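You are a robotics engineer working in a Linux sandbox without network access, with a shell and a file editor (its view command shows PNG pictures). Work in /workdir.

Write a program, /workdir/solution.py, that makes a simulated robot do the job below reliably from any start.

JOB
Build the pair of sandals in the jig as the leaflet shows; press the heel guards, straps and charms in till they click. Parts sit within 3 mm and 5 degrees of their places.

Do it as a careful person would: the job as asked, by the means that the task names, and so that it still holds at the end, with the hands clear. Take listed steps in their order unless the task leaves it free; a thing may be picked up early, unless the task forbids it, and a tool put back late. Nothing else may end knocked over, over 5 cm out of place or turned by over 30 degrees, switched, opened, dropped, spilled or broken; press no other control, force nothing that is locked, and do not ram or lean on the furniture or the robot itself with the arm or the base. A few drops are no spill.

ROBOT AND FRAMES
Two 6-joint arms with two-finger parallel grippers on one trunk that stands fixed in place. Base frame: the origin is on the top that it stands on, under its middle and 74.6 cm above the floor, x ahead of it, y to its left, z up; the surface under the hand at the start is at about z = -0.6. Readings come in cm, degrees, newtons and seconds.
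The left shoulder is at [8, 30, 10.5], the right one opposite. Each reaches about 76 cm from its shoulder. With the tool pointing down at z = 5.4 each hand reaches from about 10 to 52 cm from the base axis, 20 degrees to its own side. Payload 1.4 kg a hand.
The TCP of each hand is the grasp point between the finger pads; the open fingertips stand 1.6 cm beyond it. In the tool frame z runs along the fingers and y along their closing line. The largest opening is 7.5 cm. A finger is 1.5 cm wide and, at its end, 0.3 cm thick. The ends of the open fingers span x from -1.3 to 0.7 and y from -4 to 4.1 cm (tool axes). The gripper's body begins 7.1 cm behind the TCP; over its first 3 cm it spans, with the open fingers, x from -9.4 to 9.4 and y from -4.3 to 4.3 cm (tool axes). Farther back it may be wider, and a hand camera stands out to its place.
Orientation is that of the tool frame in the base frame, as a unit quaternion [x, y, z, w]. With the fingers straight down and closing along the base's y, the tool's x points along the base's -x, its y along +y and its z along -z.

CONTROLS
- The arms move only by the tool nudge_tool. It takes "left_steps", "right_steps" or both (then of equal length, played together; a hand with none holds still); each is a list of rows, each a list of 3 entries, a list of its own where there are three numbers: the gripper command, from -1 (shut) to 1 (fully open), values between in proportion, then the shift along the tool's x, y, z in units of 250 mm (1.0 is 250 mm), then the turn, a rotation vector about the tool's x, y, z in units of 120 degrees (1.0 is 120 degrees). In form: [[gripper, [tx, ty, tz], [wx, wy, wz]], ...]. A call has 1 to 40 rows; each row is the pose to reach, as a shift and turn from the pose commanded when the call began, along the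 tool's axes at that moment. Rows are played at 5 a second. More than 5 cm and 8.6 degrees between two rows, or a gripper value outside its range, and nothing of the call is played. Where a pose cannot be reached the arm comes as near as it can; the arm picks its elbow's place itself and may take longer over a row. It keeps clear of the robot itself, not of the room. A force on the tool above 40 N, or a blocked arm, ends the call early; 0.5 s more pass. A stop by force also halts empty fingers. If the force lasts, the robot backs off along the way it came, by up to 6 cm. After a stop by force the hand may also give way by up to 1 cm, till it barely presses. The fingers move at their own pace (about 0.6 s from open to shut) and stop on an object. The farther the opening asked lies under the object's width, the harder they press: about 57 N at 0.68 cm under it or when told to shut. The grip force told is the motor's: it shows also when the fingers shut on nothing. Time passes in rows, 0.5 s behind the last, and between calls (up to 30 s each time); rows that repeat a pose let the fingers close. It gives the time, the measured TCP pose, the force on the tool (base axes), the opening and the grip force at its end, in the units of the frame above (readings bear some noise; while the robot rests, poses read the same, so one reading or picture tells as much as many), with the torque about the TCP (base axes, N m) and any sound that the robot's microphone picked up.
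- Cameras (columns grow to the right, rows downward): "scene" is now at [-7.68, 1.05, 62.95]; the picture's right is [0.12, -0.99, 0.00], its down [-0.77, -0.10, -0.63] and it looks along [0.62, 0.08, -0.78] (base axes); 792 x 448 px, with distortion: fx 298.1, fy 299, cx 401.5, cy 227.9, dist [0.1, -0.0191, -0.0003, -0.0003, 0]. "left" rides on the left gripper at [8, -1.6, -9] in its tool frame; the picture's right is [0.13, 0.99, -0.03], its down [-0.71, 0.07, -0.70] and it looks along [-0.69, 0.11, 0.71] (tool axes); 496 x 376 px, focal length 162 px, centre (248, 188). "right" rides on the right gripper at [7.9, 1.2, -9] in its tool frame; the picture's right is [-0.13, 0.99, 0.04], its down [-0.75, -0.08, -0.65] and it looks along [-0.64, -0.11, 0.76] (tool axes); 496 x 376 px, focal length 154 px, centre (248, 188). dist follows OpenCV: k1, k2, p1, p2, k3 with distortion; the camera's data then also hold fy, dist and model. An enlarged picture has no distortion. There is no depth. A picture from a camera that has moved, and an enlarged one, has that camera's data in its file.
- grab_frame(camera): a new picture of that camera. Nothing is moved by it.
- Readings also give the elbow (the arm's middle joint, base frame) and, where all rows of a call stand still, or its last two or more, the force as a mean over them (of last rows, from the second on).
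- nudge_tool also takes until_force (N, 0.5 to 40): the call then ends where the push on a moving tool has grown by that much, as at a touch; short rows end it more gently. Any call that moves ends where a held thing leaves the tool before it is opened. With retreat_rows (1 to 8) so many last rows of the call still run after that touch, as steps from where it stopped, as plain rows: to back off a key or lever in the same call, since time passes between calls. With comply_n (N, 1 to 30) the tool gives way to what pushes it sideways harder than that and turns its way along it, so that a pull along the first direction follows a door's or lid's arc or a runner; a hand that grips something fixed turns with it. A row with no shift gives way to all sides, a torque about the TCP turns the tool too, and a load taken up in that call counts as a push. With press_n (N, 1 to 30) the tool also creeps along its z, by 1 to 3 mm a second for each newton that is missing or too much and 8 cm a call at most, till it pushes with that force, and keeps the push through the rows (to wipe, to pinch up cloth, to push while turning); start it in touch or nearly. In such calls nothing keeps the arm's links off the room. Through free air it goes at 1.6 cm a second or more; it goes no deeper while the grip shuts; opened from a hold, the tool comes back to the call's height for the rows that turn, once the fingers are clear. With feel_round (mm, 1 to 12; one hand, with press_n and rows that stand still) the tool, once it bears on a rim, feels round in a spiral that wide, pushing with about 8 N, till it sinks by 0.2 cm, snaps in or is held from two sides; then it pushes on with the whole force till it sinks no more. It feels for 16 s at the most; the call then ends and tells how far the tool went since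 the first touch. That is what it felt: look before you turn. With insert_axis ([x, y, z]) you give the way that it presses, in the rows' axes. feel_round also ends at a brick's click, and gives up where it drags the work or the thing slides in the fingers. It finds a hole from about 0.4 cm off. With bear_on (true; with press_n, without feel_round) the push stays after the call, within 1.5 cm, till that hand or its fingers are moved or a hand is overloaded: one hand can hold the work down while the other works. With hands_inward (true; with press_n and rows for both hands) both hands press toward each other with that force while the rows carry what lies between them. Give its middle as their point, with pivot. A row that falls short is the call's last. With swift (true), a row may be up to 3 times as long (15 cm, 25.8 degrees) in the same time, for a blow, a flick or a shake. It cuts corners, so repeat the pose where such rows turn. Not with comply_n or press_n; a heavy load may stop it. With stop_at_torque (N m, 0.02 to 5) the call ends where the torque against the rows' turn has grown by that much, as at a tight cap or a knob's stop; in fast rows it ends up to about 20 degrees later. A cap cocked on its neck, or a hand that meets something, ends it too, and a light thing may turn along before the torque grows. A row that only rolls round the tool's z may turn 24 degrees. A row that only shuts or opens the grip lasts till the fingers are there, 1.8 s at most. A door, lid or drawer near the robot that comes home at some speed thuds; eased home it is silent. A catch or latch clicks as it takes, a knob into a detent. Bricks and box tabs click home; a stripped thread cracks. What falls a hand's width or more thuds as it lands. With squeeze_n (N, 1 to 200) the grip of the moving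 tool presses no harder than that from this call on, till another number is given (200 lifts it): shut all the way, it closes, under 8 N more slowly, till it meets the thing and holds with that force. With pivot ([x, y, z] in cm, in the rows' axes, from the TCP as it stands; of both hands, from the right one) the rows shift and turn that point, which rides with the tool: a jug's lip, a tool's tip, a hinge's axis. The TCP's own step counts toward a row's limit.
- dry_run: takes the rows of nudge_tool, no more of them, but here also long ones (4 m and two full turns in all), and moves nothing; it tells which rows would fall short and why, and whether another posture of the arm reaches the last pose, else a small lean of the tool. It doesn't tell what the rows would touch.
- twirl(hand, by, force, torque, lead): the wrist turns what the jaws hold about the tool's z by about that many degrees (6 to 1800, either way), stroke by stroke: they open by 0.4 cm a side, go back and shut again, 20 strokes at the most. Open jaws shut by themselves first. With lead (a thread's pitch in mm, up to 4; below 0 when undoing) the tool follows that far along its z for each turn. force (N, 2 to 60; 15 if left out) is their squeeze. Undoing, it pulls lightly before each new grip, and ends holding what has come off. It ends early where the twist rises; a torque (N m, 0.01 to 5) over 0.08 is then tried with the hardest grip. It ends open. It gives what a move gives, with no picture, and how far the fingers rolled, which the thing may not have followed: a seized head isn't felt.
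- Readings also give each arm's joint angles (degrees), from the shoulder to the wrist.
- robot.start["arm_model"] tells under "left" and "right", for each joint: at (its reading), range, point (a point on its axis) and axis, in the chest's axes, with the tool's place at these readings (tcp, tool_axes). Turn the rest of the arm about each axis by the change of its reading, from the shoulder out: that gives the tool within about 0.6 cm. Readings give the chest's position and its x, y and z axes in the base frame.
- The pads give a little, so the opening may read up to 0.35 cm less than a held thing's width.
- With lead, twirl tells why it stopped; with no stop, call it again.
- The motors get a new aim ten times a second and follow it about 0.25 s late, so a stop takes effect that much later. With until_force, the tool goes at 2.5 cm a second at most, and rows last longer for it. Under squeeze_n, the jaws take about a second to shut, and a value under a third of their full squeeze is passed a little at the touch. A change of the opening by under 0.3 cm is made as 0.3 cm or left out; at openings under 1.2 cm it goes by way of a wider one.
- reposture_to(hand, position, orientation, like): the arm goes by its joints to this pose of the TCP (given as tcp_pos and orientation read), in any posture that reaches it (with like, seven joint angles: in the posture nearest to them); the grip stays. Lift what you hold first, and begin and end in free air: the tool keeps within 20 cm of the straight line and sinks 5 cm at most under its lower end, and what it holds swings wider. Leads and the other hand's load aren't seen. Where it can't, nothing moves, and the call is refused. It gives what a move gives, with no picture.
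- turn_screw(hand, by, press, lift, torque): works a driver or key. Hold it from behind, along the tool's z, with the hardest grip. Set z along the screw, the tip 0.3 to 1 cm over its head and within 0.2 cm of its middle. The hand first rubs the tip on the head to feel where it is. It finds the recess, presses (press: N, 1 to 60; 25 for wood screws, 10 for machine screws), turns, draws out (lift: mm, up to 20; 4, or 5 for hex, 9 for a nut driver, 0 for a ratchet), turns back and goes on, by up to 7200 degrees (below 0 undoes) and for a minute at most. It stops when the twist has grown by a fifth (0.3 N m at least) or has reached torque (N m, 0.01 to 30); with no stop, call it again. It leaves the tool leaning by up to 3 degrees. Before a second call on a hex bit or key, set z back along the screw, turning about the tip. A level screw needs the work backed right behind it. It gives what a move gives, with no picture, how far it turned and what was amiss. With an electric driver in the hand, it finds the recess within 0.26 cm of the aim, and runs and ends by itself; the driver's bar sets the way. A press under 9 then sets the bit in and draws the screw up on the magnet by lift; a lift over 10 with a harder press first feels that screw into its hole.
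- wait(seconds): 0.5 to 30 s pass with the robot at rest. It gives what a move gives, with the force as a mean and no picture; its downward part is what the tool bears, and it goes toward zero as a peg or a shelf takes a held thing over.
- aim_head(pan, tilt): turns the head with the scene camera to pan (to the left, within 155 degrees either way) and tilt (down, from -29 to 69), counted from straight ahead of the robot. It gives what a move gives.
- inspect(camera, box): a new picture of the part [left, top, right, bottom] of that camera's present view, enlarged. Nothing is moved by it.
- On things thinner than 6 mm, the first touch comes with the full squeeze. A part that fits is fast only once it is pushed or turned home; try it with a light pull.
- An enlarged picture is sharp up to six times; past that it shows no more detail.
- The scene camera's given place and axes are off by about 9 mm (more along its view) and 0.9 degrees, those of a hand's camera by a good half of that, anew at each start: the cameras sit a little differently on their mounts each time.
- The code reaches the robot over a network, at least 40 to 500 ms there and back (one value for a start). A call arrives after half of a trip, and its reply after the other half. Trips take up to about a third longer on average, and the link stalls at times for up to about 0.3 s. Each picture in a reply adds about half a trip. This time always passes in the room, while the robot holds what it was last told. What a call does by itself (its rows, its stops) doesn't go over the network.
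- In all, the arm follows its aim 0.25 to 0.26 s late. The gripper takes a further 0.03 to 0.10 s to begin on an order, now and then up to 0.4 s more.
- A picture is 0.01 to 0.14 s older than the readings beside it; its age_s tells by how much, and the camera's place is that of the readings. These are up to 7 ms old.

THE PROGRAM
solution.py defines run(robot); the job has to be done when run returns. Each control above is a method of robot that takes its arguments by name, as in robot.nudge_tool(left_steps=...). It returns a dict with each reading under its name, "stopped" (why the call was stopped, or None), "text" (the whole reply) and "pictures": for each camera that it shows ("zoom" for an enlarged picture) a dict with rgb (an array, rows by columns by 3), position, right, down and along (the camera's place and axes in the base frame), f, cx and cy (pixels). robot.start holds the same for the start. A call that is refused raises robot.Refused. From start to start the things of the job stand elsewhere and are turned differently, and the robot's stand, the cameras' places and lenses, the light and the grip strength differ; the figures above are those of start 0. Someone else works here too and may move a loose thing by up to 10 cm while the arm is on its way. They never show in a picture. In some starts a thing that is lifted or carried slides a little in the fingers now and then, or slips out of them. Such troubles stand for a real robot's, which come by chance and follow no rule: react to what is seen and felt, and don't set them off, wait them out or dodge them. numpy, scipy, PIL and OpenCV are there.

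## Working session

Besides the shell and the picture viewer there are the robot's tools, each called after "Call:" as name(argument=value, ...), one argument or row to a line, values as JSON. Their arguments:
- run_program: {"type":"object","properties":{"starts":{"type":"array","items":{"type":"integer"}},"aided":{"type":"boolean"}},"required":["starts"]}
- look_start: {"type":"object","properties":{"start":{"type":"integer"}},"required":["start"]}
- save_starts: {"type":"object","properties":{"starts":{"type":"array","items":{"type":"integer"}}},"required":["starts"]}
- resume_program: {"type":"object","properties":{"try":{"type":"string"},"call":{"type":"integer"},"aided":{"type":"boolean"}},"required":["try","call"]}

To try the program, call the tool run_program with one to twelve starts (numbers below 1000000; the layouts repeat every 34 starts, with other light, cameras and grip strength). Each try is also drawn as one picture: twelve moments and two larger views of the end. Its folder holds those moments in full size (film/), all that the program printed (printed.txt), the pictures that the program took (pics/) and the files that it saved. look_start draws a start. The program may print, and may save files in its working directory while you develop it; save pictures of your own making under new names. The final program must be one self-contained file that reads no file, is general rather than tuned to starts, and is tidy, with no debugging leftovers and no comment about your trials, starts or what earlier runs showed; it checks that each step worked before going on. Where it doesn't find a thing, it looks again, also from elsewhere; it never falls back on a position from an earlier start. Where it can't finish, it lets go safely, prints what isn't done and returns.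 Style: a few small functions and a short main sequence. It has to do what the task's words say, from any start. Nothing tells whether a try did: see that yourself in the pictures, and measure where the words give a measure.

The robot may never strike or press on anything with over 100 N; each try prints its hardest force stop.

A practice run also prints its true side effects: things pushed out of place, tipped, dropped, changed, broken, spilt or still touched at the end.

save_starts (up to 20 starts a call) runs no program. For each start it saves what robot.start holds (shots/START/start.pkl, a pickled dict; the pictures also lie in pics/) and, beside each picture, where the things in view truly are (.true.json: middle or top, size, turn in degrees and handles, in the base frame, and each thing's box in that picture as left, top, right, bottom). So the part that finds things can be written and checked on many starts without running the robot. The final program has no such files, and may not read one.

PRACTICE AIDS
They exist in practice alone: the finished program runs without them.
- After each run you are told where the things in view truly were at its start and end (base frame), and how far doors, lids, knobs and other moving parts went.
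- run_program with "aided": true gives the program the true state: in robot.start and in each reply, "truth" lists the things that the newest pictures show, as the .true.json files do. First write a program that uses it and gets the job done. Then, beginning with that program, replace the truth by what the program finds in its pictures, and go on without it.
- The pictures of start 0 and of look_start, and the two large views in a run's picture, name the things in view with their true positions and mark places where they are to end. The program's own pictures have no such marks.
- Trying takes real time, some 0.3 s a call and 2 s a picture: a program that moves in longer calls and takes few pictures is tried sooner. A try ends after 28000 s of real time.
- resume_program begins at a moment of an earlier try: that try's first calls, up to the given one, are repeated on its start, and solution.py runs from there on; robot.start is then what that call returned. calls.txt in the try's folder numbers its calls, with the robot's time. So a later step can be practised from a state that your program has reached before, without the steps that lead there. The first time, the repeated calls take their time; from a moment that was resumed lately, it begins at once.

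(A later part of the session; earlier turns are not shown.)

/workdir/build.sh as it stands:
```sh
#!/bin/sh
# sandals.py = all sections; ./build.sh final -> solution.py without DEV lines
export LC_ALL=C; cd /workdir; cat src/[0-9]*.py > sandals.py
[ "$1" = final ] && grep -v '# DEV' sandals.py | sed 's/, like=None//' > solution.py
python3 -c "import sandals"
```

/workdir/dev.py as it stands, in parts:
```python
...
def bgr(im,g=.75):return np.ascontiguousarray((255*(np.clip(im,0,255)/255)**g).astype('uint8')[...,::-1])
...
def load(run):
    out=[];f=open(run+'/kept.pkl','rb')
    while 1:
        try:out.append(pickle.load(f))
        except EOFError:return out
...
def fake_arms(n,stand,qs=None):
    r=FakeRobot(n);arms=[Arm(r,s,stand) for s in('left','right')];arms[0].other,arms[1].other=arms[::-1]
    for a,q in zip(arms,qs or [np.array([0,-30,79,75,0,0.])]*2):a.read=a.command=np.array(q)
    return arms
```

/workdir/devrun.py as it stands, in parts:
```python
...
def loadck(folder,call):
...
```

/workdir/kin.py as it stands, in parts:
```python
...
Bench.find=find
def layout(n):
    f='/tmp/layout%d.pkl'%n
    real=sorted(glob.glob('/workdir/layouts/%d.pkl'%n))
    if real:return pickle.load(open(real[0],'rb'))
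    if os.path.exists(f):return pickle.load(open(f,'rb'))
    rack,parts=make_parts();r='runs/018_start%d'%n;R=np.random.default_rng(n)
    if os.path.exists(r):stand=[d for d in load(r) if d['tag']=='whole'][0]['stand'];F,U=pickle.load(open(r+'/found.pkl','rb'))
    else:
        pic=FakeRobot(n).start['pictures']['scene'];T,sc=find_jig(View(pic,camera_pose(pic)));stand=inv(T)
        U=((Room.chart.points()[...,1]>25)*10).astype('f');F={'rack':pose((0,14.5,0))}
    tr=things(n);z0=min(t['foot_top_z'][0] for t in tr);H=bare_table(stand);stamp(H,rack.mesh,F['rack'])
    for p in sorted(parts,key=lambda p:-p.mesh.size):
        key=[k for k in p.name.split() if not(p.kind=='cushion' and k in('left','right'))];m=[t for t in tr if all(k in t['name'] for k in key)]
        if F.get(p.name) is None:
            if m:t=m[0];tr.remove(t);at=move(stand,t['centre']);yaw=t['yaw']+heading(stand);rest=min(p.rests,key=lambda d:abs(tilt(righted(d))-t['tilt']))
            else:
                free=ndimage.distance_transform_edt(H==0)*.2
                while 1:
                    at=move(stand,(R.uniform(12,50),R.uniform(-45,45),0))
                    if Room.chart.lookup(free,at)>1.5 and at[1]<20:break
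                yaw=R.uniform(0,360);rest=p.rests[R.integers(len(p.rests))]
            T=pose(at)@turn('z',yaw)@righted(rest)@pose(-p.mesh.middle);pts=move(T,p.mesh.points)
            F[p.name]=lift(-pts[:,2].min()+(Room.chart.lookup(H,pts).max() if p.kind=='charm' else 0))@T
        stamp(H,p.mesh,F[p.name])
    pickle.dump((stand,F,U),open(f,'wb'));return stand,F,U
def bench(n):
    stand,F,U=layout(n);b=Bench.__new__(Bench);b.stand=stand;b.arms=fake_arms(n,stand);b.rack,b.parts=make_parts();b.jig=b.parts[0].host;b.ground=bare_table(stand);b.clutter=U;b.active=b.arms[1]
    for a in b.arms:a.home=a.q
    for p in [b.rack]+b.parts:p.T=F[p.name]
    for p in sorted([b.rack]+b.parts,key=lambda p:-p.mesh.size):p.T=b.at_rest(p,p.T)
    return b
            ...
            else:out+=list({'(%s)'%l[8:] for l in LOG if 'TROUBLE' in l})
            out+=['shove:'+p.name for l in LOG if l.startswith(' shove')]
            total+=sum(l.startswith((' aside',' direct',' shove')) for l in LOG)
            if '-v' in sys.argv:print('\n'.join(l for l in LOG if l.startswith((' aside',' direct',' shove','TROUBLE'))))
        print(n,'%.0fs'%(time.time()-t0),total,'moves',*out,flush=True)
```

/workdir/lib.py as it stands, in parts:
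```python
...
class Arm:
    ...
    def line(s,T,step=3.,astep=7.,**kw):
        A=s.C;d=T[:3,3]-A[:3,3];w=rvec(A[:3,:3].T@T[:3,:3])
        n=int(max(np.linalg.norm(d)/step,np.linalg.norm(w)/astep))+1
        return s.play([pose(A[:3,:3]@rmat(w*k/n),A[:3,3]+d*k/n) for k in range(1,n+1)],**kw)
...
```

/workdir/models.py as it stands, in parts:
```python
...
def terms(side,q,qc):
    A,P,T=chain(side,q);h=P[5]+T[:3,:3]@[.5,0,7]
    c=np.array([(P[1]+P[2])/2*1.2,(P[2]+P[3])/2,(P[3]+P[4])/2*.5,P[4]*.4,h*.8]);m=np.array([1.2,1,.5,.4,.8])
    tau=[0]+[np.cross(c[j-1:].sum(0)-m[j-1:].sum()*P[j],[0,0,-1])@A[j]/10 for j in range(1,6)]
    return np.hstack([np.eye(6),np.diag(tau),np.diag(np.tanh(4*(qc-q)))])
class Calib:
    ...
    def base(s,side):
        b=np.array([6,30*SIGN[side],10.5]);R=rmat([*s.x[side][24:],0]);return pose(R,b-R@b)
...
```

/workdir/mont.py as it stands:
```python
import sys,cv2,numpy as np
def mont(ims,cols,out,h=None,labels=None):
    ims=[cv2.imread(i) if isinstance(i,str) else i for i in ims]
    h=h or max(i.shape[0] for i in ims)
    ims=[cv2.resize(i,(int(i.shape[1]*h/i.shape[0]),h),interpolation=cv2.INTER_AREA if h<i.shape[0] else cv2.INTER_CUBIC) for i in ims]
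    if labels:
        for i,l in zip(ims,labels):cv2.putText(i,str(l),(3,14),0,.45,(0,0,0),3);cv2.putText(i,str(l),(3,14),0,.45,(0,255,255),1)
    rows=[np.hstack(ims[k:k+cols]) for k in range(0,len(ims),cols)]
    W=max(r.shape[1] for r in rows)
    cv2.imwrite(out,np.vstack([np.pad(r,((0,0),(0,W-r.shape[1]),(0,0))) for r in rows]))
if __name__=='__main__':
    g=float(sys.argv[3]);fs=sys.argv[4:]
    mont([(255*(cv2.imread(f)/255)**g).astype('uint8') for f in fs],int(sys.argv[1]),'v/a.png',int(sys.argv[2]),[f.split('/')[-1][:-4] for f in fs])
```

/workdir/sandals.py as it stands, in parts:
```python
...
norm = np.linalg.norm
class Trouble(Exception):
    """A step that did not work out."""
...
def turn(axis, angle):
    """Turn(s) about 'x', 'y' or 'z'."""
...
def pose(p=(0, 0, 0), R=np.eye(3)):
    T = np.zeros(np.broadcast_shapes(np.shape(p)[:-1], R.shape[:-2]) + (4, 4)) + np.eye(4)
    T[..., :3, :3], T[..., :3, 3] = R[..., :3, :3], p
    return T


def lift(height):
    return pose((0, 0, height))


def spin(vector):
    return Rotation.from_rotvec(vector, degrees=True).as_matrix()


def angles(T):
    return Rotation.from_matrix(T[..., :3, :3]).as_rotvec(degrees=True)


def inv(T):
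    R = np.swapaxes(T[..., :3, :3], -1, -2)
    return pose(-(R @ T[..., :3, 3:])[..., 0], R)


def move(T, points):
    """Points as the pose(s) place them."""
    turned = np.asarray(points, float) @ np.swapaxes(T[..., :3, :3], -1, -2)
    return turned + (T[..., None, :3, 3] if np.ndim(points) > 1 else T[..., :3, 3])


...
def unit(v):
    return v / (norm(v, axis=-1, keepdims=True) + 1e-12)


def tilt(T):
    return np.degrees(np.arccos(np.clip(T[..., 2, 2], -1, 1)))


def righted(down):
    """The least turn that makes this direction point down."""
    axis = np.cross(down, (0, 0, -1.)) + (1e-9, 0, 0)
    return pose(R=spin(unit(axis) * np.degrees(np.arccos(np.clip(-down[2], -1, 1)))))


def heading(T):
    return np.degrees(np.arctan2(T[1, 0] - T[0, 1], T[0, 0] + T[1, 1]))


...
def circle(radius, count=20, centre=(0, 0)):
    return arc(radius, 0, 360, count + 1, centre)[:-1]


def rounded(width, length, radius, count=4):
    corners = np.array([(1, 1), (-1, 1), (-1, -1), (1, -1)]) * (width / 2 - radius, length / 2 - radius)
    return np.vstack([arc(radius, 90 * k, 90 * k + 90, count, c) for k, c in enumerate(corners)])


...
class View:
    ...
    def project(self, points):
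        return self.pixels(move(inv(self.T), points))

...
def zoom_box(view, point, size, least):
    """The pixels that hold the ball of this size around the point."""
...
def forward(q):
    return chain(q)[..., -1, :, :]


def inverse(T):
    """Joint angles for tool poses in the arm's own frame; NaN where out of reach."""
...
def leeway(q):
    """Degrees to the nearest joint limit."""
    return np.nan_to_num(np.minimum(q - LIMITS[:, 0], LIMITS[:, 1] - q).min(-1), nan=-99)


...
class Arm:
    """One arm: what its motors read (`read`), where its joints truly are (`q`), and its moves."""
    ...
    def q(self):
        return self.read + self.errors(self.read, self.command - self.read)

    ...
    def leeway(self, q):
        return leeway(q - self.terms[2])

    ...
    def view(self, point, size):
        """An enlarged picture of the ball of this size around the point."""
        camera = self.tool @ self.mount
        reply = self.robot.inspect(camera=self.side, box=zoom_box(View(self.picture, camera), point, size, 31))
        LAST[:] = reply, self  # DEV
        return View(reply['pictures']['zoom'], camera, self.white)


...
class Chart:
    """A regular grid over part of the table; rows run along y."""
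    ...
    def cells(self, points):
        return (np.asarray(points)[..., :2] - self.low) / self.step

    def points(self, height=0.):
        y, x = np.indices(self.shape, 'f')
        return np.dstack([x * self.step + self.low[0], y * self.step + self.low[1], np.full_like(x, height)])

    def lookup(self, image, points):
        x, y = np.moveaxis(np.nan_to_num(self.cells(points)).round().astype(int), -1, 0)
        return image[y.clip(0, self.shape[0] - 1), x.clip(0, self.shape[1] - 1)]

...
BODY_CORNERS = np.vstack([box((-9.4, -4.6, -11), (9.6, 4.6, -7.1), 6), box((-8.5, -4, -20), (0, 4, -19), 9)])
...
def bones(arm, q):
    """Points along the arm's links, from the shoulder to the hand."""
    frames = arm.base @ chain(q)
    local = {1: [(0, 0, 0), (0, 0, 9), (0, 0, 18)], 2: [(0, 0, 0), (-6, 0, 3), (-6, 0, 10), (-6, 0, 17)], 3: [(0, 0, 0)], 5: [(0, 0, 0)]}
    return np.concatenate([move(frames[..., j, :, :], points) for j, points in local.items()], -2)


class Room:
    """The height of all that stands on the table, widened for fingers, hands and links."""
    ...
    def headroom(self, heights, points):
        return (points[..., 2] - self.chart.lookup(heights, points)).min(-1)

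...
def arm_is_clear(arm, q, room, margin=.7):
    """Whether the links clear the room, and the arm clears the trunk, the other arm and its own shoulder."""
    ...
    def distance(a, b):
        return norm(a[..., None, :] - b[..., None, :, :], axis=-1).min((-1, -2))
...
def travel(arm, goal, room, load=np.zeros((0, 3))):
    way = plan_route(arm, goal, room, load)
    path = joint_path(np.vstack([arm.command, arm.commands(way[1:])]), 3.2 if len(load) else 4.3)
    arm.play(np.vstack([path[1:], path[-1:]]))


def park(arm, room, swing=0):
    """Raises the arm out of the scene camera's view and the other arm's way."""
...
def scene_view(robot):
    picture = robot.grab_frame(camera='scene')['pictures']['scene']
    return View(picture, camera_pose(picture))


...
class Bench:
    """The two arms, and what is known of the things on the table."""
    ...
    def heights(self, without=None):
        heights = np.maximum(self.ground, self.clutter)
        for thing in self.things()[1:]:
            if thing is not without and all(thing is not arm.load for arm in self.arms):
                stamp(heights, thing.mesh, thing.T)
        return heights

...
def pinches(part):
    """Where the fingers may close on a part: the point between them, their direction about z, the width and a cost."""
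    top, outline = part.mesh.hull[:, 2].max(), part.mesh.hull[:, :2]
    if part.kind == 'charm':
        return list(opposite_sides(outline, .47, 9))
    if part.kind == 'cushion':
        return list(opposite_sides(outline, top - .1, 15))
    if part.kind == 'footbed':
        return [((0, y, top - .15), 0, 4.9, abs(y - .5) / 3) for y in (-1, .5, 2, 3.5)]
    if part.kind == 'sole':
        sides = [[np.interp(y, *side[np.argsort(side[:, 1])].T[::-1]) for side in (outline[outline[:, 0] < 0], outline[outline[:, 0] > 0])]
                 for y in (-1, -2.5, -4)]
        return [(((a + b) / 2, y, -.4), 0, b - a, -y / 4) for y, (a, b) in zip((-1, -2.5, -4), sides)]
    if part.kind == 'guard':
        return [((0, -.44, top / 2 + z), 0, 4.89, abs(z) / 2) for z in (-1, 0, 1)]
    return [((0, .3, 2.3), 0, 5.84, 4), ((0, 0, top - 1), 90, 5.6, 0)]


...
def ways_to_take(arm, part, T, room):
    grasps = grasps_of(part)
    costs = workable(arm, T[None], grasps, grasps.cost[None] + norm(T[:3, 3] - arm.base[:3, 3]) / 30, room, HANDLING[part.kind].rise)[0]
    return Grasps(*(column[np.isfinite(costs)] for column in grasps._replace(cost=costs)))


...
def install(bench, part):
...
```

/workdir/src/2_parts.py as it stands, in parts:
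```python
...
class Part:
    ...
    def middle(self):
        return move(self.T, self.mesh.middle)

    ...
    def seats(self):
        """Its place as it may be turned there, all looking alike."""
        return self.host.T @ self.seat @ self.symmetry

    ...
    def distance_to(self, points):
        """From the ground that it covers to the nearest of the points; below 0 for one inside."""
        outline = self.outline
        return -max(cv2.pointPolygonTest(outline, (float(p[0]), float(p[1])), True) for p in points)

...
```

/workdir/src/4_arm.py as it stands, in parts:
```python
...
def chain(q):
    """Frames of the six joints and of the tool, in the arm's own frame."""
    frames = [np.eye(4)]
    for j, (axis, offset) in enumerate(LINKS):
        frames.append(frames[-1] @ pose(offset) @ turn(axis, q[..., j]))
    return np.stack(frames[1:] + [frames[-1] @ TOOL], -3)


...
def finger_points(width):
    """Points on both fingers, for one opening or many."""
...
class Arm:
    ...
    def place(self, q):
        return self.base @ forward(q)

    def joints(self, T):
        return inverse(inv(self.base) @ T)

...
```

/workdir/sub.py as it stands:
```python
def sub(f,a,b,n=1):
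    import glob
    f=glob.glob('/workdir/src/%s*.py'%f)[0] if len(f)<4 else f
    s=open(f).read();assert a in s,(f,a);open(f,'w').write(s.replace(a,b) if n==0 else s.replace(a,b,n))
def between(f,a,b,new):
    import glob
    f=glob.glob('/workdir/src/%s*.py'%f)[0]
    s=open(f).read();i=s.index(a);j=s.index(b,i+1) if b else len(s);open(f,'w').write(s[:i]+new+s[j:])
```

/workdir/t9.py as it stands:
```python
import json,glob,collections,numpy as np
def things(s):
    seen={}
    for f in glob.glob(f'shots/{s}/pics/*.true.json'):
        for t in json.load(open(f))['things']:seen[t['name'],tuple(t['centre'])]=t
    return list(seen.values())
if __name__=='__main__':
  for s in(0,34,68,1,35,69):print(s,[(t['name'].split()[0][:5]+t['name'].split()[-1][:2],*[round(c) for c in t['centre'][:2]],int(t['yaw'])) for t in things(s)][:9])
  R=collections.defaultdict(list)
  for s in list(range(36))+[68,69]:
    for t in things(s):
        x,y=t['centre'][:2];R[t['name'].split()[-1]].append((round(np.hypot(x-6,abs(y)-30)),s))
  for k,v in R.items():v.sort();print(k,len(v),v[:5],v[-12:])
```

```bash
cd /workdir && export OPENBLAS_NUM_THREADS=1 && rm -f /tmp/layout*.pkl; python3 - <<'E'
from sub import *
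sub('8_',"return [((0, -.44, top / 2 + z), 0, 4.89, abs(z) / 2) for z in (-1, 0, 1)]","return [((0, -.44, top / 2 + z), 0, 4.89, abs(z) / 2) for z in (-1, 0, 1)] + [((0, -.85, top / 2), 0, 4.89, 3)]")
s=open('kin.py').read()
s=s.replace("key=lambda d:abs(tilt(righted(d))-t['tilt']))","key=lambda d:abs(tilt(righted(d))-t['tilt'])+d[1])")
s=s.replace("out+=['shove:'+p.name for l in LOG if l.startswith(' shove')]","k=sum(l.startswith(' shove') for l in LOG);out+=['[%d shove %s]'%(k,p.name)]*(k>0)")
s=s.replace("*out,flush","' '.join(out).replace(' charm','').replace(' heel','').replace(' cushion','').replace('no hand gets at the','nohand'),flush")
open('kin.py','w').write(s)
E
./build.sh; cat > t43.py <<'E'
# reach map: which spots round an arm base allow a grasp of a part
from kin import *
b=bench(7);b.clutter*=0;room=Room(np.where(b.ground>50,0,b.ground).astype('f'));arm=b.arms[1]
P={p.name:p for p in b.parts}
for name,rest in (('left round cushion',(0,0,-1)),('left square cushion',(0,0,-1)),('yellow star charm',(0,0,-1)),('white cloud charm',(0,-1,0)),('teal heel guard',(0,-1,0)),('teal strap',(0,0,-1))):
    p=P[name];row=[]
    for r,a in [(9,0),(9,30),(11,0),(11,40),(13,0),(13,50),(15,70),(55,-20),(58,-20),(60,-20),(62,-20),(63,-20),(64,-20),(65,-20)]:
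        ok=0
        for yaw in range(0,180,20):
            T=pose(move(b.stand,(6+r*np.cos(np.radians(a)),-30-r*np.sin(np.radians(abs(a))),0)))@turn('z',yaw)@righted(np.array(rest,float))@pose(-p.mesh.middle);T=lift(-move(T,p.mesh.hull)[:,2].min())@T
            ok+=len(ways_to_take(arm,p,T,room).pose)>0
        row.append('%d/%d:%d'%(r,a,ok))
    print(name[:12],*row)
E
python3 t43.py
```

```text
left round c 9/0:0 9/30:0 11/0:0 11/40:0 13/0:9 13/50:9 15/70:9 55/-20:9 58/-20:9 60/-20:9 62/-20:9 63/-20:9 64/-20:9 65/-20:0
left square  9/0:0 9/30:0 11/0:0 11/40:0 13/0:9 13/50:9 15/70:9 55/-20:9 58/-20:9 60/-20:9 62/-20:9 63/-20:9 64/-20:9 65/-20:0
yellow star  9/0:0 9/30:0 11/0:0 11/40:0 13/0:9 13/50:9 15/70:9 55/-20:9 58/-20:9 60/-20:9 62/-20:9 63/-20:9 64/-20:9 65/-20:8
white cloud  9/0:0 9/30:0 11/0:0 11/40:0 13/0:2 13/50:2 15/70:7 55/-20:1 58/-20:0 60/-20:0 62/-20:0 63/-20:0 64/-20:0 65/-20:0
teal heel gu 9/0:0 9/30:0 11/0:0 11/40:0 13/0:4 13/50:4 15/70:8 55/-20:7 58/-20:6 60/-20:5 62/-20:5 63/-20:4 64/-20:4 65/-20:3
teal strap 9/0:0 9/30:0 11/0:0 11/40:0 13/0:5 13/50:5 15/70:8 55/-20:9 58/-20:9 60/-20:9 62/-20:9 63/-20:9 64/-20:8 65/-20:7
```

```bash
cd /workdir && cat > solution.py <<'E'
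import sys,pickle
sys.path.insert(0,'/workdir')
from sandals import *
def run(robot):
    stand=np.eye(4);L,R=Arm(robot,'left',stand),Arm(robot,'right',stand);L.other,R.other=R,L
    room=Room(np.zeros(Room.chart.shape,'f'))
    for a in(L,R):park(a,room)
    for k,(pan,tilt) in enumerate([(-60,69),(60,69)]):
        robot.aim_head(pan=pan,tilt=tilt);v=scene_view(robot);robot.inspect(camera='scene',box=zoom_box(v,np.array([8,30*np.sign(pan),6.]),30,31))
    travel(R,np.array([85,20,70,50,0,0.]),room);R.view(np.array([8,30,8.]),30)
    out=[];G=np.random.default_rng(0)
    def ask(arm,T,tag):
        s=inv(forward(arm.command))@inv(arm.mounting)@T
        try:t=robot.dry_run(**{arm.side+'_steps':[[0.,(s[:3,3]/25).tolist(),(angles(s)/120).tolist()]]})['text']
        except robot.Refused as e:t='REF '+str(e)
        out.append((tag,T,t))
    for tag,home,n in(('other',[80,30,50,50,0,0.],250),('own',[0,-15,125,75,0,0.],700)):
        travel(R,np.array(home),room);k=0
        while k<n:
            r,a=G.uniform(7,14),G.uniform(-.7,.7)
            T=pose((6+r*np.cos(a),(30 if tag=='other' else -30)+r*np.sin(a),1.2))@pose(R=spin((*G.uniform(-42,42,2),0)))@turn('z',G.uniform(0,360))@turn('y',180)
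            if leeway(inverse(inv(R.mounting)@T))>3 and T[2,2]<-.72:ask(R,T,tag);k+=1
    pickle.dump((out,L.read),open('dry.pkl','wb'))
E
```

```text
(no output)
```

Call:
run_program(
  starts=[9],
)

```text
start 9: the program crashed; ended at 144 s after 263 calls; force stops 0; side effects: none; picture: runs/044_start9/film.png
truly, at the start (base frame, cm): left-foot sandal sole middle [55.0, -31.1, 0.1], turned 17.0 degrees; round heel cushion middle [17.7, 13.9, -0.6], turned -138.0 degrees; square toe cushion middle [20.5, -1.0, -0.6], turned 65.0 degrees; left-foot footbed middle [13.6, 46.0, -0.5], turned 169.0 degrees; right-foot sandal sole middle [31.0, 36.7, 0.1], turned -87.0 degrees; round heel cushion middle [43.3, -22.3, -0.6], turned 76.0 degrees; square toe cushion middle [14.6, 30.7, -0.6], turned 31.0 degrees; right-foot footbed middle [23.1, -20.5, -0.5], turned -113.0 degrees; orange heel guard middle [60.6, 7.4, 0.1], turned 147.0 degrees; orange sandal strap middle [39.1, 29.7, 1.3], turned -164.0 degrees; yellow star charm middle [26.6, -6.0, -0.3], turned 94.0 degrees; blue ball charm middle [38.1, 4.9, 0.1], turned 149.0 degrees; white cloud charm middle [47.7, 17.2, -0.4], turned -130.0 degrees; teal heel guard middle [59.5, -11.3, 0.1], turned 14.0 degrees; teal sandal strap middle [20.5, -37.0, 1.3], turned 93.0 degrees; red heart charm middle [61.5, -5.0, -0.2], turned -64.0 degrees
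truly, at the end (base frame, cm): round heel cushion middle [17.7, 13.9, -0.6], turned -138.0 degrees; square toe cushion middle [20.5, -1.0, -0.6], turned 65.0 degrees; left-foot footbed middle [13.6, 46.0, -0.5], turned 169.0 degrees; right-foot sandal sole middle [31.0, 36.7, 0.1], turned -87.0 degrees; round heel cushion middle [43.3, -22.3, -0.6], turned 76.0 degrees; square toe cushion middle [14.6, 30.7, -0.6], turned 31.0 degrees; right-foot footbed middle [23.1, -20.5, -0.5], turned -113.0 degrees; orange heel guard middle [60.6, 7.4, 0.1], turned 147.0 degrees; orange sandal strap middle [39.1, 29.7, 1.3], turned -164.0 degrees; yellow star charm middle [26.6, -6.0, -0.3], turned 94.0 degrees; blue ball charm middle [38.1, 4.9, 0.1], turned 149.0 degrees; white cloud charm middle [47.7, 17.2, -0.4], turned -130.0 degrees; purple flower charm middle [13.3, 38.7, 0.6], turned 91.0 degrees; red heart charm middle [61.5, -5.0, -0.2], turned -64.0 degrees; green diamond charm middle [44.1, -7.6, -0.3], turned -94.0 degrees; leaflet middle [53.6, 49.7, 12.3], turned -86.0 degrees
Traceback (most recent call last):
  File "solution.py", line 18, in run
    travel(R,np.array(home),room);k=0
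    ~~~~~~^^^^^^^^^^^^^^^^^^^^^^^
  File "/workdir/sandals.py", line 1174, in travel
    way = plan_route(arm, goal, room, load)
  File "/workdir/sandals.py", line 1170, in plan_route
    raise Trouble('no clear way for the %s arm' % arm.side)
sandals.Trouble: no clear way for the right arm
```

```bash
cd /workdir && export OPENBLAS_NUM_THREADS=1 && python3 mont.py 3 400 .6 $(ls runs/044_start9/pics/*zoom.png); sed -i "s/\[0,-15,125,75,0,0.\]/[0,0,100,75,0,0.]/; s/^    pickle.dump/        pickle.dump/" solution.py; python3 - <<'E'
from dev import *
L,R=fake_arms(9,np.eye(4));L.home=L.q;room=Room(np.zeros(Room.chart.shape,'f'));print(arm_is_clear(R,np.array([0,0,100,75,0,0.]),room),R.place(np.array([0,0,100,75,0,0.]))[:3,3])
E
```

```text
True [ 30.88 -30.    14.23]
```

View /workdir/v/a.png

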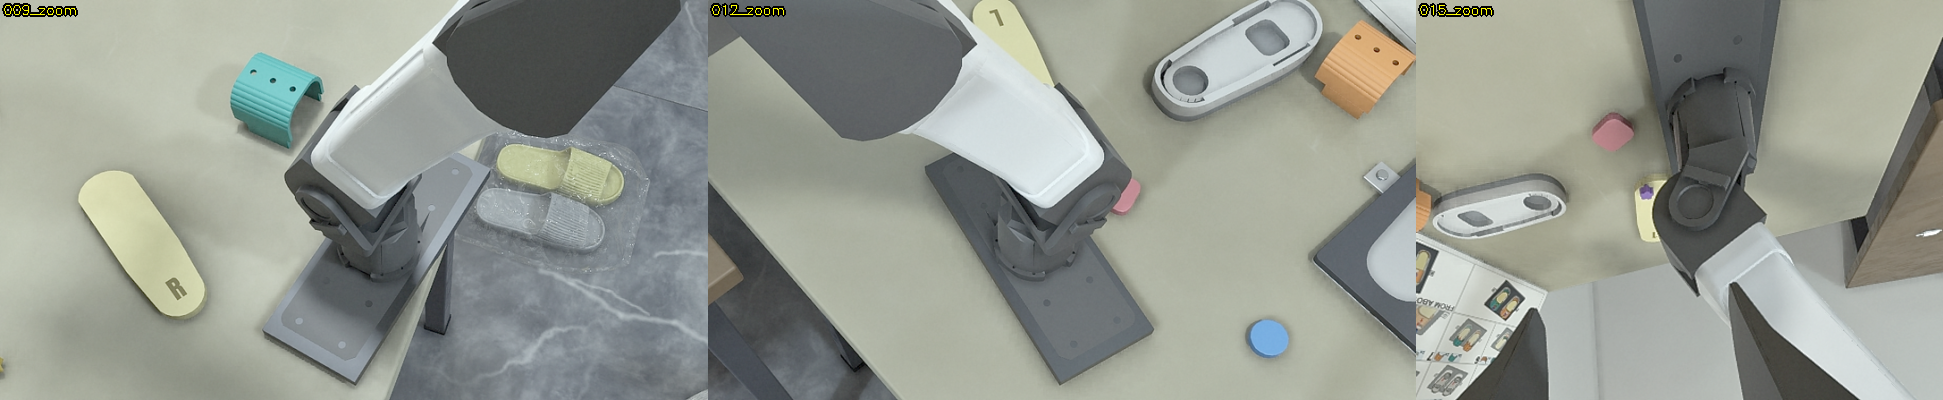

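Call:
run_program(
  starts=[9],
)

```text
start 9: the program ran to its end; ended at 486 s after 964 calls; force stops 0; side effects: none; picture: runs/045_start9/film.png
truly, at the start (base frame, cm): left-foot sandal sole middle [55.0, -31.1, 0.1], turned 17.0 degrees; round heel cushion middle [17.7, 13.9, -0.6], turned -138.0 degrees; square toe cushion middle [20.5, -1.0, -0.6], turned 65.0 degrees; left-foot footbed middle [13.6, 46.0, -0.5], turned 169.0 degrees; right-foot sandal sole middle [31.0, 36.7, 0.1], turned -87.0 degrees; round heel cushion middle [43.3, -22.3, -0.6], turned 76.0 degrees; square toe cushion middle [14.6, 30.7, -0.6], turned 31.0 degrees; right-foot footbed middle [23.1, -20.5, -0.5], turned -113.0 degrees; orange heel guard middle [60.6, 7.4, 0.1], turned 147.0 degrees; orange sandal strap middle [39.1, 29.7, 1.3], turned -164.0 degrees; yellow star charm middle [26.6, -6.0, -0.3], turned 94.0 degrees; blue ball charm middle [38.1, 4.9, 0.1], turned 149.0 degrees; white cloud charm middle [47.7, 17.2, -0.4], turned -130.0 degrees; teal heel guard middle [59.5, -11.3, 0.1], turned 14.0 degrees; teal sandal strap middle [20.5, -37.0, 1.3], turned 93.0 degrees; red heart charm middle [61.5, -5.0, -0.2], turned -64.0 degrees
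truly, at the end (base frame, cm): left-foot sandal sole middle [55.0, -31.1, 0.1], turned 17.0 degrees; round heel cushion middle [17.7, 13.9, -0.6], turned -138.0 degrees; square toe cushion middle [20.5, -1.0, -0.6], turned 65.0 degrees; left-foot footbed middle [13.6, 46.0, -0.5], turned 169.0 degrees; right-foot sandal sole middle [31.0, 36.7, 0.1], turned -87.0 degrees; round heel cushion middle [43.3, -22.3, -0.6], turned 76.0 degrees; square toe cushion middle [14.6, 30.7, -0.6], turned 31.0 degrees; right-foot footbed middle [23.1, -20.5, -0.5], turned -113.0 degrees; orange heel guard middle [60.6, 7.4, 0.1], turned 147.0 degrees; orange sandal strap middle [39.1, 29.7, 1.3], turned -164.0 degrees; yellow star charm middle [26.6, -6.0, -0.3], turned 94.0 degrees; blue ball charm middle [38.1, 4.9, 0.1], turned 149.0 degrees; white cloud charm middle [47.7, 17.2, -0.4], turned -130.0 degrees; teal heel guard middle [59.5, -11.3, 0.1], turned 14.0 degrees; teal sandal strap middle [20.5, -37.0, 1.3], turned 93.0 degrees; purple flower charm middle [13.3, 38.7, 0.6], turned 91.0 degrees
```

```bash
cd /workdir && export OPENBLAS_NUM_THREADS=1; python3 - <<'E'
from dev import *
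import re,collections
out,Lq=pickle.load(open('runs/045_start9/dry.pkl','rb'))
C=collections.Counter((t,re.sub(r'-?[\d.]+','#',x)[:230]) for t,T,x in out)
for k,v in C.most_common(9):print(v,k)
E
```

```text
250 ('own', "right hand would fall short: row # (row #: the arm would meet the robot's body; short by # cm and # degrees; no clear posture reaches the last pose from here; it does with the tool turned by [#, #, #] degrees about the base axes)")
240 ('own', "right hand would fall short: row # (row #: the arm would meet the robot's body; short by # cm and # degrees; no clear posture reaches the last pose from here)")
203 ('own', 'every row is in reach')
97 ('other', 'right hand would fall short: row # (row #: the arm would meet the other arm; short by # cm and # degrees; no clear posture reaches the last pose from here)')
81 ('other', 'right hand would fall short: row # (row #: the arm would meet the other arm; short by # cm and # degrees; no clear posture reaches the last pose from here; it does with the tool turned by [#, #, #] degrees about the base axes)')
43 ('other', 'every row is in reach')
13 ('other', "right hand would fall short: row # (row #: the arm would meet the robot's body; short by # cm and # degrees; no clear posture reaches the last pose from here; it does with the tool turned by [#, #, #] degrees about the base axes)")
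11 ('other', 'right hand would fall short: row # (row #: the arm would meet the other arm; short by # cm and # degrees; another posture of the arm reaches the last pose)')
7 ('own', "right hand would fall short: row # (row #: the arm would meet the robot's body; short by # cm and # degrees; another posture of the arm reaches the last pose)")
```

```bash
cd /workdir && export OPENBLAS_NUM_THREADS=1 && cat > t44.py <<'E'
from dev import *
out,Lq=pickle.load(open('runs/045_start9/dry.pkl','rb'))
L,R=fake_arms(9,np.eye(4));L.home=Lq;room=Room(np.zeros(Room.chart.shape,'f')-5)
own=np.array([t=='own' for t,_,_ in out]);T=np.array([o[1] for o in out]);ok=np.array(['every' in x or 'another' in x for _,_,x in out]);q=R.joints(T)
r=np.hypot(T[:,0,3]-6,abs(T[:,1,3])-30);mine=arm_is_clear(R,q,room)
if __name__=='__main__':
  for o in(1,0):
    print('own' if o else 'other',*['r%d n%d ok%d mine%d wrong%d |'%(k,m.sum(),ok[m].sum(),mine[m].sum(),(mine&~ok)[m].sum()) for k in range(7,14) for m in[(own==o)&(r//1==k)]])
  for i in np.flatnonzero(ok&(r<9.5))[:14]:print(own[i],r[i].round(1),q[i].round(),T[i,:3,2])
E
python3 t44.py; cat > t45.py <<'E'
from t44 import *
from scipy.optimize import minimize
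# hand points in the frame of the near arm's upper arm and base
F=np.where(own[:,None,None,None],R.base@chain(q),L.base@chain(Lq));B=np.where(own[:,None,None],R.base,L.base)
def boxd(p,lo,hi):return norm(np.maximum(np.maximum(np.array(lo)-p,p-hi),0),axis=-1).min(-1)
def gaps(x):
    Ti=inv(T)
    sets=[move(Ti@B,[(0,0,z) for z in(-10,-8,-6,-4)]),move(Ti@F[:,1],[(0,-x[8],0),(0,0,0),(0,x[8],0)]),move(Ti@F[:,1],[(0,0,z) for z in range(4,20,2)])]
    fp=finger_points(3.75)[::2]
    g=[]
    for s,rad in zip(sets,x[:3]):
        g+=[boxd(s,(-x[3],-x[4],-11),(x[5],x[4],-7.1))-rad,boxd(s,(1.5,1.2-x[6],-11),(x[7],1.2+x[6],-7.3))-rad,norm(s[:,:,None]-fp,axis=-1).min((1,2))-rad]
    return np.array(g)
x0=np.array([4.5,4.5,4,9.4,4.3,1.5,2.5,9.6,2])
def loss(x):g=gaps(x).min(0);return np.logaddexp(0,-np.where(ok,g,-g)/.2).clip(0,8).sum()+((x-x0)**2).sum()
b=minimize(loss,x0,method='Powell',options=dict(maxfev=900));print(b.x,b.fun);G=gaps(b.x);g=G.min(0)
print('false ok',np.sort(g[~ok&(g>0)]),'false bad',np.sort(g[ok&(g<0)]));print(np.bincount(G.argmin(0)[abs(g)<.5]))
for i in np.flatnonzero(~ok&(g>.6))[:8]:print(own[i],r[i].round(1),q[i].round(),g[i].round(1),out[i][2][40:90])
E
python3 t45.py
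```

```text
own r7 n95 ok7 mine0 wrong0 | r8 n102 ok9 mine4 wrong2 | r9 n99 ok18 mine8 wrong1 | r10 n106 ok35 mine10 wrong1 | r11 n81 ok30 mine14 wrong1 | r12 n107 ok53 mine32 wrong3 | r13 n110 ok58 mine32 wrong1 |
other r7 n35 ok3 mine0 wrong0 | r8 n28 ok3 mine0 wrong0 | r9 n41 ok5 mine1 wrong0 | r10 n36 ok6 mine3 wrong1 | r11 n32 ok10 mine4 wrong1 | r12 n37 ok12 mine8 wrong0 | r13 n41 ok17 mine13 wrong0 |
False 7.2 [ 73.  54.  63.  40. -23.  84.] [-0.26  0.46 -0.85]
False 9.2 [ 70.  54.  64.  39. -30.  72.] [-0.34  0.49 -0.8 ]
False 9.2 [ 71.  58.  54.  42. -23.  57.] [-0.24  0.52 -0.82]
False 9.0 [ 71.  43.  90.  11. -26. 115.] [-0.24  0.63 -0.74]
False 9.1 [ 72.  47.  78.  25. -20. 115.] [-0.18  0.54 -0.82]
False 7.1 [ 70.  65.  47.  54. -40.  77.] [-0.53  0.4  -0.75]
False 7.3 [ 78.  38.  94.  10.  -6. 103.] [ 0.03  0.61 -0.79]
False 8.2 [ 69.  64.  47.  55. -36.  70.] [-0.48  0.4  -0.78]
False 8.2 [ 73.  52.  66.  31. -17.  75.] [-0.14  0.56 -0.82]
True 9.1 [-23.  -2. 142.  62.  14.  30.] [-0.43 -0.07 -0.9 ]
True 7.1 [ 24.  -9. 146.  62.   7.  24.] [-0.24 -0.25 -0.94]
True 9.1 [  2.   3. 139.  71. -13. -79.] [-0.54  0.21 -0.82]
True 8.9 [ 15.  10. 137.  67.  15.  38.] [-0.45 -0.39 -0.8 ]
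True 7.6 [-11.   7. 139.  67.  12.  38.] [-0.57 -0.1  -0.81]
[ 6.06  5.07  4.    9.56  6.28 -1.07  0.23  8.09  0.84] 243.13271216877143
false ok [0.01 0.01 0.03 0.03 0.17 0.23 0.25 0.28 0.3  0.34 0.4  0.43 0.5  0.53 0.58 0.63 0.66 0.68 0.68 0.69 0.72 0.74 0.82 0.85 0.95 1.   1.01 1.04 1.08 1.32] false bad [-2.83 -2.47 -2.03 -1.48 -1.32 -1.3  -1.16 -1.04 -0.8  -0.78 -0.64 -0.64 -0.58 -0.57 -0.54 -0.5  -0.47 -0.47 -0.47 -0.41 -0.29 -0.27 -0.24 -0.23 -0.22 -0.2  -0.19 -0.18
 -0.14 -0.09 -0.08 -0.04 -0.01 -0.  ]
[ 3  3 20 43 35  3]
False 11.9 [  77.   37.   94.   12.  -22. -107.] 1.1 1: the arm would meet the other arm; short by 1.3 
False 11.7 [74. 67. 28. 67. -2. 64.] 1.0 1: the arm would meet the other arm; short by 0.3 
False 12.7 [81. 45. 73. 33. 22. 70.] 0.7 1: the arm would meet the other arm; short by 4.1 
False 10.9 [77. 47. 67. 37.  4. 60.] 0.7 1: the arm would meet the other arm; short by 5.1 
True 12.6 [-46.   3. 143.  66. -14.  82.] 1.0 1: the arm would meet the robot's body; short by 0
True 9.6 [-63.  10. 139.  64. -12.  21.] 1.0 1: the arm would meet the robot's body; short by 1
True 9.8 [ 51.   7. 140.  65.   7. -44.] 1.3 1: the arm would meet the robot's body; short by 0
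True 13.3 [-79. -19. 153.  50. -21.  40.] 0.6 1: the arm would meet the robot's body; short by 2
```

```bash
cd /workdir && export OPENBLAS_NUM_THREADS=1 && cat > t45.py <<'E'
from t44 import *
from scipy.optimize import minimize
F=np.where(own[:,None,None,None],R.base@chain(q),L.base@chain(Lq));B=np.where(own[:,None,None],R.base,L.base)
TB,TF=inv(T)@B,inv(T)@F[:,1]
def gaps(x):
    H=x[8:].reshape(-1,4)
    s=np.concatenate([move(TB,[(0,0,x[3]),(0,0,x[4]),(0,x[6],-10),(0,-x[6],-10)]),move(TF,[(0,-x[5],0),(0,x[5],0),(0,0,4),(0,0,8),(0,0,12)])],1);rad=np.r_[x[0],x[0],x[7],x[7],x[1],x[1],[x[2]]*3]
    return (norm(s[:,:,None]-H[:,:3],axis=-1)-rad[:,None]-H[:,3]).reshape(len(T),-1)
x0=np.r_[4.5,4.5,4,-8,-4,1,7,3, 7.5,1.2,-9,3, 1,0,-8,4, -4.4,0,-10,5.5, -7,0,-8,4, -.5,2,0,1,-.5,-2,0,1, -2,0,-4,3.5]
def loss(x,s):g=-.15*np.log(np.exp(-gaps(x)/.15).sum(1));return np.logaddexp(0,-np.where(ok,g,-g)/s).sum()+.5*((x-x0)**2).sum()
x=x0
for s in(.4,.2):b=minimize(loss,x,(s,),options=dict(maxiter=60));x=b.x
print(x[:8],b.fun);print(x[8:].reshape(-1,4));G=gaps(x);g=G.min(1)
print('false ok',np.sort(g[~ok&(g>0)]),'false bad',np.sort(g[ok&(g<0)]));print(np.bincount(G.argmin(1)[abs(g)<.7],minlength=63).reshape(9,-1).T)
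E
python3 t45.py
```

```text
[ 4.25  4.06  4.07 -8.09 -4.26  0.33  5.47  4.32] 137.34126075589086
[[  7.87   1.89 -10.41   2.21]
 [  0.74   0.23  -8.87   3.26]
 [ -3.77   0.09  -6.09   7.33]
 [ -7.     0.    -8.     4.  ]
 [ -0.77   2.61   0.36   1.52]
 [ -0.61  -2.    -0.07   0.87]
 [ -2.     0.    -4.     3.5 ]]
false ok [0.02 0.05 0.06 0.08 0.1  0.11 0.18 0.21 0.21 0.23 0.26 0.28 0.29 0.37 0.42 0.44 0.48 0.71 0.85 0.88 0.88 0.93 1.01 1.07] false bad [-1.66 -1.49 -0.94 -0.67 -0.54 -0.42 -0.38 -0.34 -0.34 -0.24 -0.23 -0.19 -0.16 -0.15 -0.14 -0.1  -0.05 -0.04 -0.02 -0.01 -0.01]
[[ 0  1  0  3 14  8 20  1  0]
 [ 0  0  0  0  0  4  0  0  0]
 [ 1  1 10 11 32 26  0  0  0]
 [ 0  0  0  0  0  0  0  0  0]
 [ 1  0  1  0  0  0  0  0  0]
 [ 0  0  0  0  0  0  0  0  0]
 [ 0  0  0  0  0  0  0  0  0]]
```

```bash
cd /workdir && export OPENBLAS_NUM_THREADS=1 && python3 - <<'E'
from sub import *
between('6_','def arm_is_clear','def joint_path','''def distance(a, b):
    """The least distance between two sets of points."""
    return norm(a[..., None, :] - b[..., None, :, :], axis=-1).min((-1, -2))


def shoulder_gap(T, arm, q):
    """How far a hand at T, taken as a ball for its body and one for its camera, keeps from an arm's foot and shoulder."""
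    foot = move(arm.base, [(0, 0, -8), (0, 0, -4.2), (0, 5.5, -10), (0, -5.5, -10)])
    upper_arm = move(arm.base @ chain(q)[..., 1, :, :], np.outer((0, 4, 8, 12), (0, 0, 1)))
    balls = (move(T, [(-3.8, 0, -6.1)]), 7.3), (move(T, [(7.9, 1.3, -10.2), (7.9, -1.3, -10.2)]), 2.2)
    return np.min([distance(centres, post) - radius - 4.2 for centres, radius in balls for post in (foot, upper_arm)], 0)


def arm_is_clear(arm, q, room, margin=.7):
    """Whether the links clear the room, and the arm clears the trunk, the other arm and its own shoulder."""
    other, T, read = arm.other, arm.place(q), q - arm.terms[2]
    links, hand = bones(arm, q), move(T, BODY_CORNERS)
    trunk = move(arm.stand, np.linspace((0, 0, 0), (-7, 0, 60), 13))
    others = np.vstack([bones(other, other.home), trunk, move(other.place(other.home), [(-4, 0, -10), (4, 0, -10), (0, 0, -2)])])
    wrist = move(inv(arm.base), links[..., -1:, :])[..., 0, :2]
    plate = norm((abs(move(inv(arm.base @ lift(-10.5)), hand)) - (4.5, 11, 1.5)).clip(0), axis=-1).min(-1)
    spare = [*(abs(q - barred).max(-1) - 6 for barred in arm.barred), arm.leeway(q) - 1, norm(wrist, axis=-1) - 5.5, plate - 1.5,
             room.headroom(room.vast, links[..., 1:, :]) - 4, distance(links, others) - 10.5, distance(hand, others[2:]) - 6.5,
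             shoulder_gap(T, other, other.home) - .3, shoulder_gap(T, arm, q) + .7, shoulder_gap(arm.place(read), arm, read)]
    return np.min(spare, 0) > margin


''')
E
./build.sh; python3 t44.py | head -2; python3 t43.py | cut -c1-75; (timeout 560 python3 kin.py 0 1 2 4 5 13 15 > o1 2>&1 & timeout 560 python3 kin.py 8 9 11 12 17 18 21 > o2 2>&1; wait; cat o1 o2 | cut -c1-320)
```

```text
own r7 n95 ok7 mine3 wrong0 | r8 n102 ok9 mine4 wrong0 | r9 n99 ok18 mine11 wrong1 | r10 n106 ok35 mine17 wrong0 | r11 n81 ok30 mine19 wrong0 | r12 n107 ok53 mine42 wrong1 | r13 n110 ok58 mine38 wrong1 |
other r7 n35 ok3 mine0 wrong0 | r8 n28 ok3 mine3 wrong0 | r9 n41 ok5 mine4 wrong0 | r10 n36 ok6 mine6 wrong2 | r11 n32 ok10 mine9 wrong1 | r12 n37 ok12 mine9 wrong0 | r13 n41 ok17 mine13 wrong0 |
left round c 9/0:0 9/30:0 11/0:9 11/40:9 13/0:9 13/50:9 15/70:9 55/-20:9 58
left square  9/0:0 9/30:0 11/0:9 11/40:9 13/0:9 13/50:9 15/70:9 55/-20:9 58
yellow star  9/0:0 9/30:0 11/0:9 11/40:9 13/0:9 13/50:9 15/70:9 55/-20:9 58
white cloud  9/0:0 9/30:0 11/0:2 11/40:1 13/0:9 13/50:8 15/70:9 55/-20:1 58
teal heel gu 9/0:1 9/30:1 11/0:9 11/40:8 13/0:9 13/50:9 15/70:9 55/-20:7 58
teal strap 9/0:0 9/30:0 11/0:9 11/40:9 13/0:9 13/50:9 15/70:9 55/-20:9 58/-
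Still running in the background as job /tmp/bash_jobs.1000/b9acc7c86c14 (pid 4209).
```

```bash
cd /workdir; sleep 20; cat o1 o2 | cut -c1-320
```

```text
0 30s 30 moves [1 shove right footbed] (teal strap no clear way for the right arm) [1 shove white cloud]
1 53s 27 moves FAIL right footbed: {'nohand it'} [1 shove right footbed] FAIL teal guard: {'nohand it'} [2 shove red heart]
2 31s 24 moves [1 shove white cloud] FAIL yellow star: {'nohand it'}
4 30s 26 moves [1 shove right square] FAIL teal guard: {'nohand it'}
5 99s 36 moves [1 shove right sole] FAIL left round: {'nohand it'} FAIL teal guard: set()
13 60s 24 moves FAIL left round: {'nohand it'} [1 shove left round] FAIL white cloud: {'nohand it'}
15 48s 35 moves [5 shove white cloud]
8 318s 39 moves FAIL left round: {'nohand it'} [1 shove left round] FAIL teal strap: {'nohand it'} [2 shove white cloud] FAIL red heart: set()
```

```bash
cd /workdir && export OPENBLAS_NUM_THREADS=1 && cat > t46.py <<'E'
# python3 t46.py layout:partindex ... : state just before that part (earlier parts teleported), map picture, then try it
from kin import *
ims=[]
for arg in [a for a in sys.argv[1:] if a[0]!='-']:
    n,i=map(int,arg.split(':'));b=bench(n);p=b.parts[i]
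    for o in b.parts[:i]:o.T=o.seats[0];o.placed=True
    H=b.heights();ch=Chart(p.middle[:2]-14,p.middle[:2]+14,.1);im=cv2.applyColorMap((np.sqrt(Room.chart.lookup(H,ch.points()).clip(0,10)/10)*255).astype('uint8'),cv2.COLORMAP_TURBO)
    for a in b.arms:
        d=a.base[:2,3]-p.middle[:2];cv2.line(im,tuple((140+unit(d)*40).astype(int)),tuple((140+unit(d)*70).astype(int)),(255,255,255))
    im=im[::-1].copy();r=[round(norm(a.base[:2,3]-p.middle[:2]),1) for a in b.arms];cv2.putText(im,'%s %s %s'%(arg,*r),(2,14),0,.5,(255,255,255));ims.append(im)
    if '-r' in sys.argv:
        for o in b.parts[i+1:]:
            if b.jig.distance_to([o.middle])<0:o.T=None
        LOG.clear();t0=time.time()
        try:install(b,p)
        except Trouble:pass
        print(arg,p.name,p.placed,'%.0fs'%(time.time()-t0),*[l.split()[0] if l[0]==' ' else l[8:] for l in LOG if l.startswith((' aside',' direct',' shove','TROUBLE'))])
ims+=[0*ims[0]]*(-len(ims)%5);cv2.imwrite('v/a.png',np.vstack([np.hstack(ims[k:k+5]) for k in range(0,len(ims),5)]))
E
python3 - <<'E'
s=open('/workdir/kin.py').read()
s=s.replace("def layout(n):","""def fh(s,f=Bench.free_hands):
    f(s);t=[l for l in LOG if 'TROUBLE' in l]
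    if len(t)>1 and t[-1]==t[-2]:raise Trouble('stuck')
Bench.free_hands=fh
def layout(n):""")
open('/workdir/kin.py','w').write(s)
E
python3 t46.py 1:7 1:9 2:14 4:9 5:2 5:9 13:2 13:12 8:2 8:11
```

```text
(no output)
```

View /workdir/v/a.png

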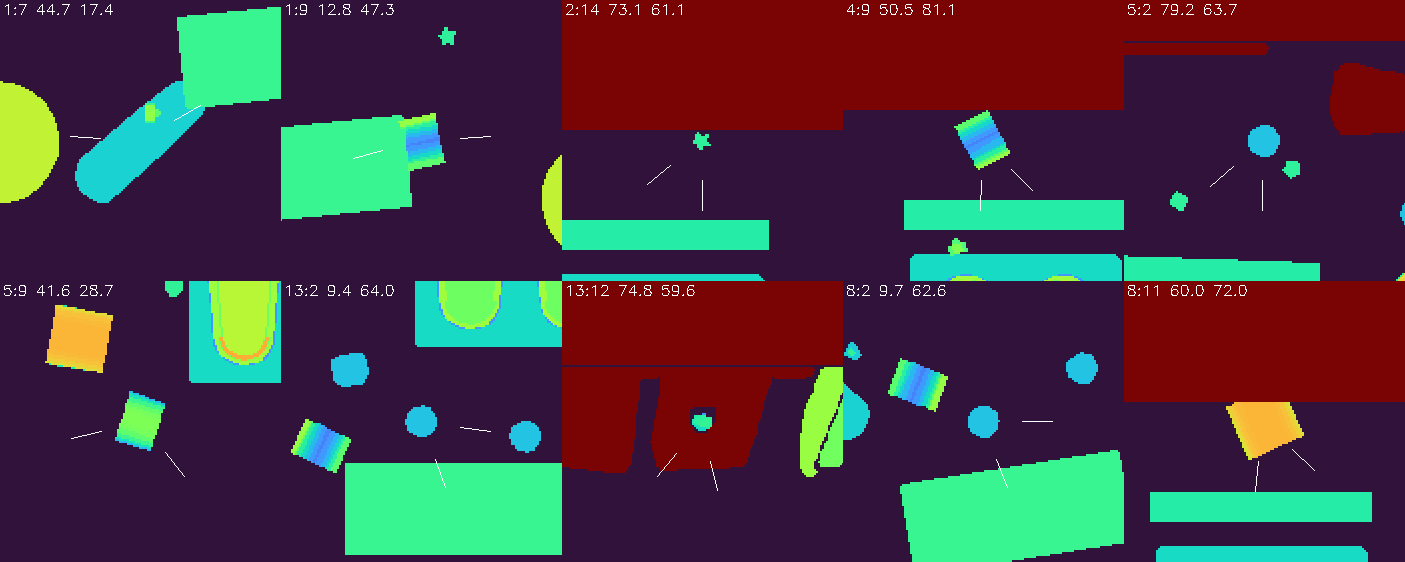

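```bash
cd /workdir && export OPENBLAS_NUM_THREADS=1 && python3 - <<'E'
from dev import *
import devrun
rows=[]
for r in('043_start7','025_start12'):
    c=sorted(glob.glob('runs/%s/ck*.pkl'%r));b=devrun.loadck(r,int(c[0][-8:-4]));v=pickle.load(open(sorted(glob.glob('runs/%s/plan*.pkl'%r))[0],'rb'))['view'];v.rgb=cv2.imdecode(v.rgb,1)
    ims=[]
    for B,h in [(a.base,-8.5) for a in b.arms]+[((b.arms[0].base+b.arms[1].base)/2,-9.5)]:
        ch=Chart((-8,-14),(8,14),.08);P=move(B,ch.points(h).reshape(-1,3)).reshape(*ch.shape,3)
        im=bgr(cv2.remap(v.rgb,v.project(P).astype('f'),None,cv2.INTER_LINEAR),.55);cv2.polylines(im,[ch.cells(rounded(7.2,20,.1) if h>-9 else circle(6)).round().astype('int32')],1,(0,0,255));ims.append(im);print(B[:3,3],heading(B))
    rows+=ims
cv2.imwrite('v/a.png',np.hstack(rows))
E
```

```text
[-26.74 -28.51  11.2 ] 85.3200619151702
[ 33.06 -34.04  11.17] 85.05702783849394
[  3.16 -31.27  11.18] 85.18854199227775
[-27.32 -29.82  10.58] 90.60283438045809
[ 32.84 -28.98  10.6 ] 90.32635202560306
[  2.76 -29.4   10.59] 90.46459000029932
```

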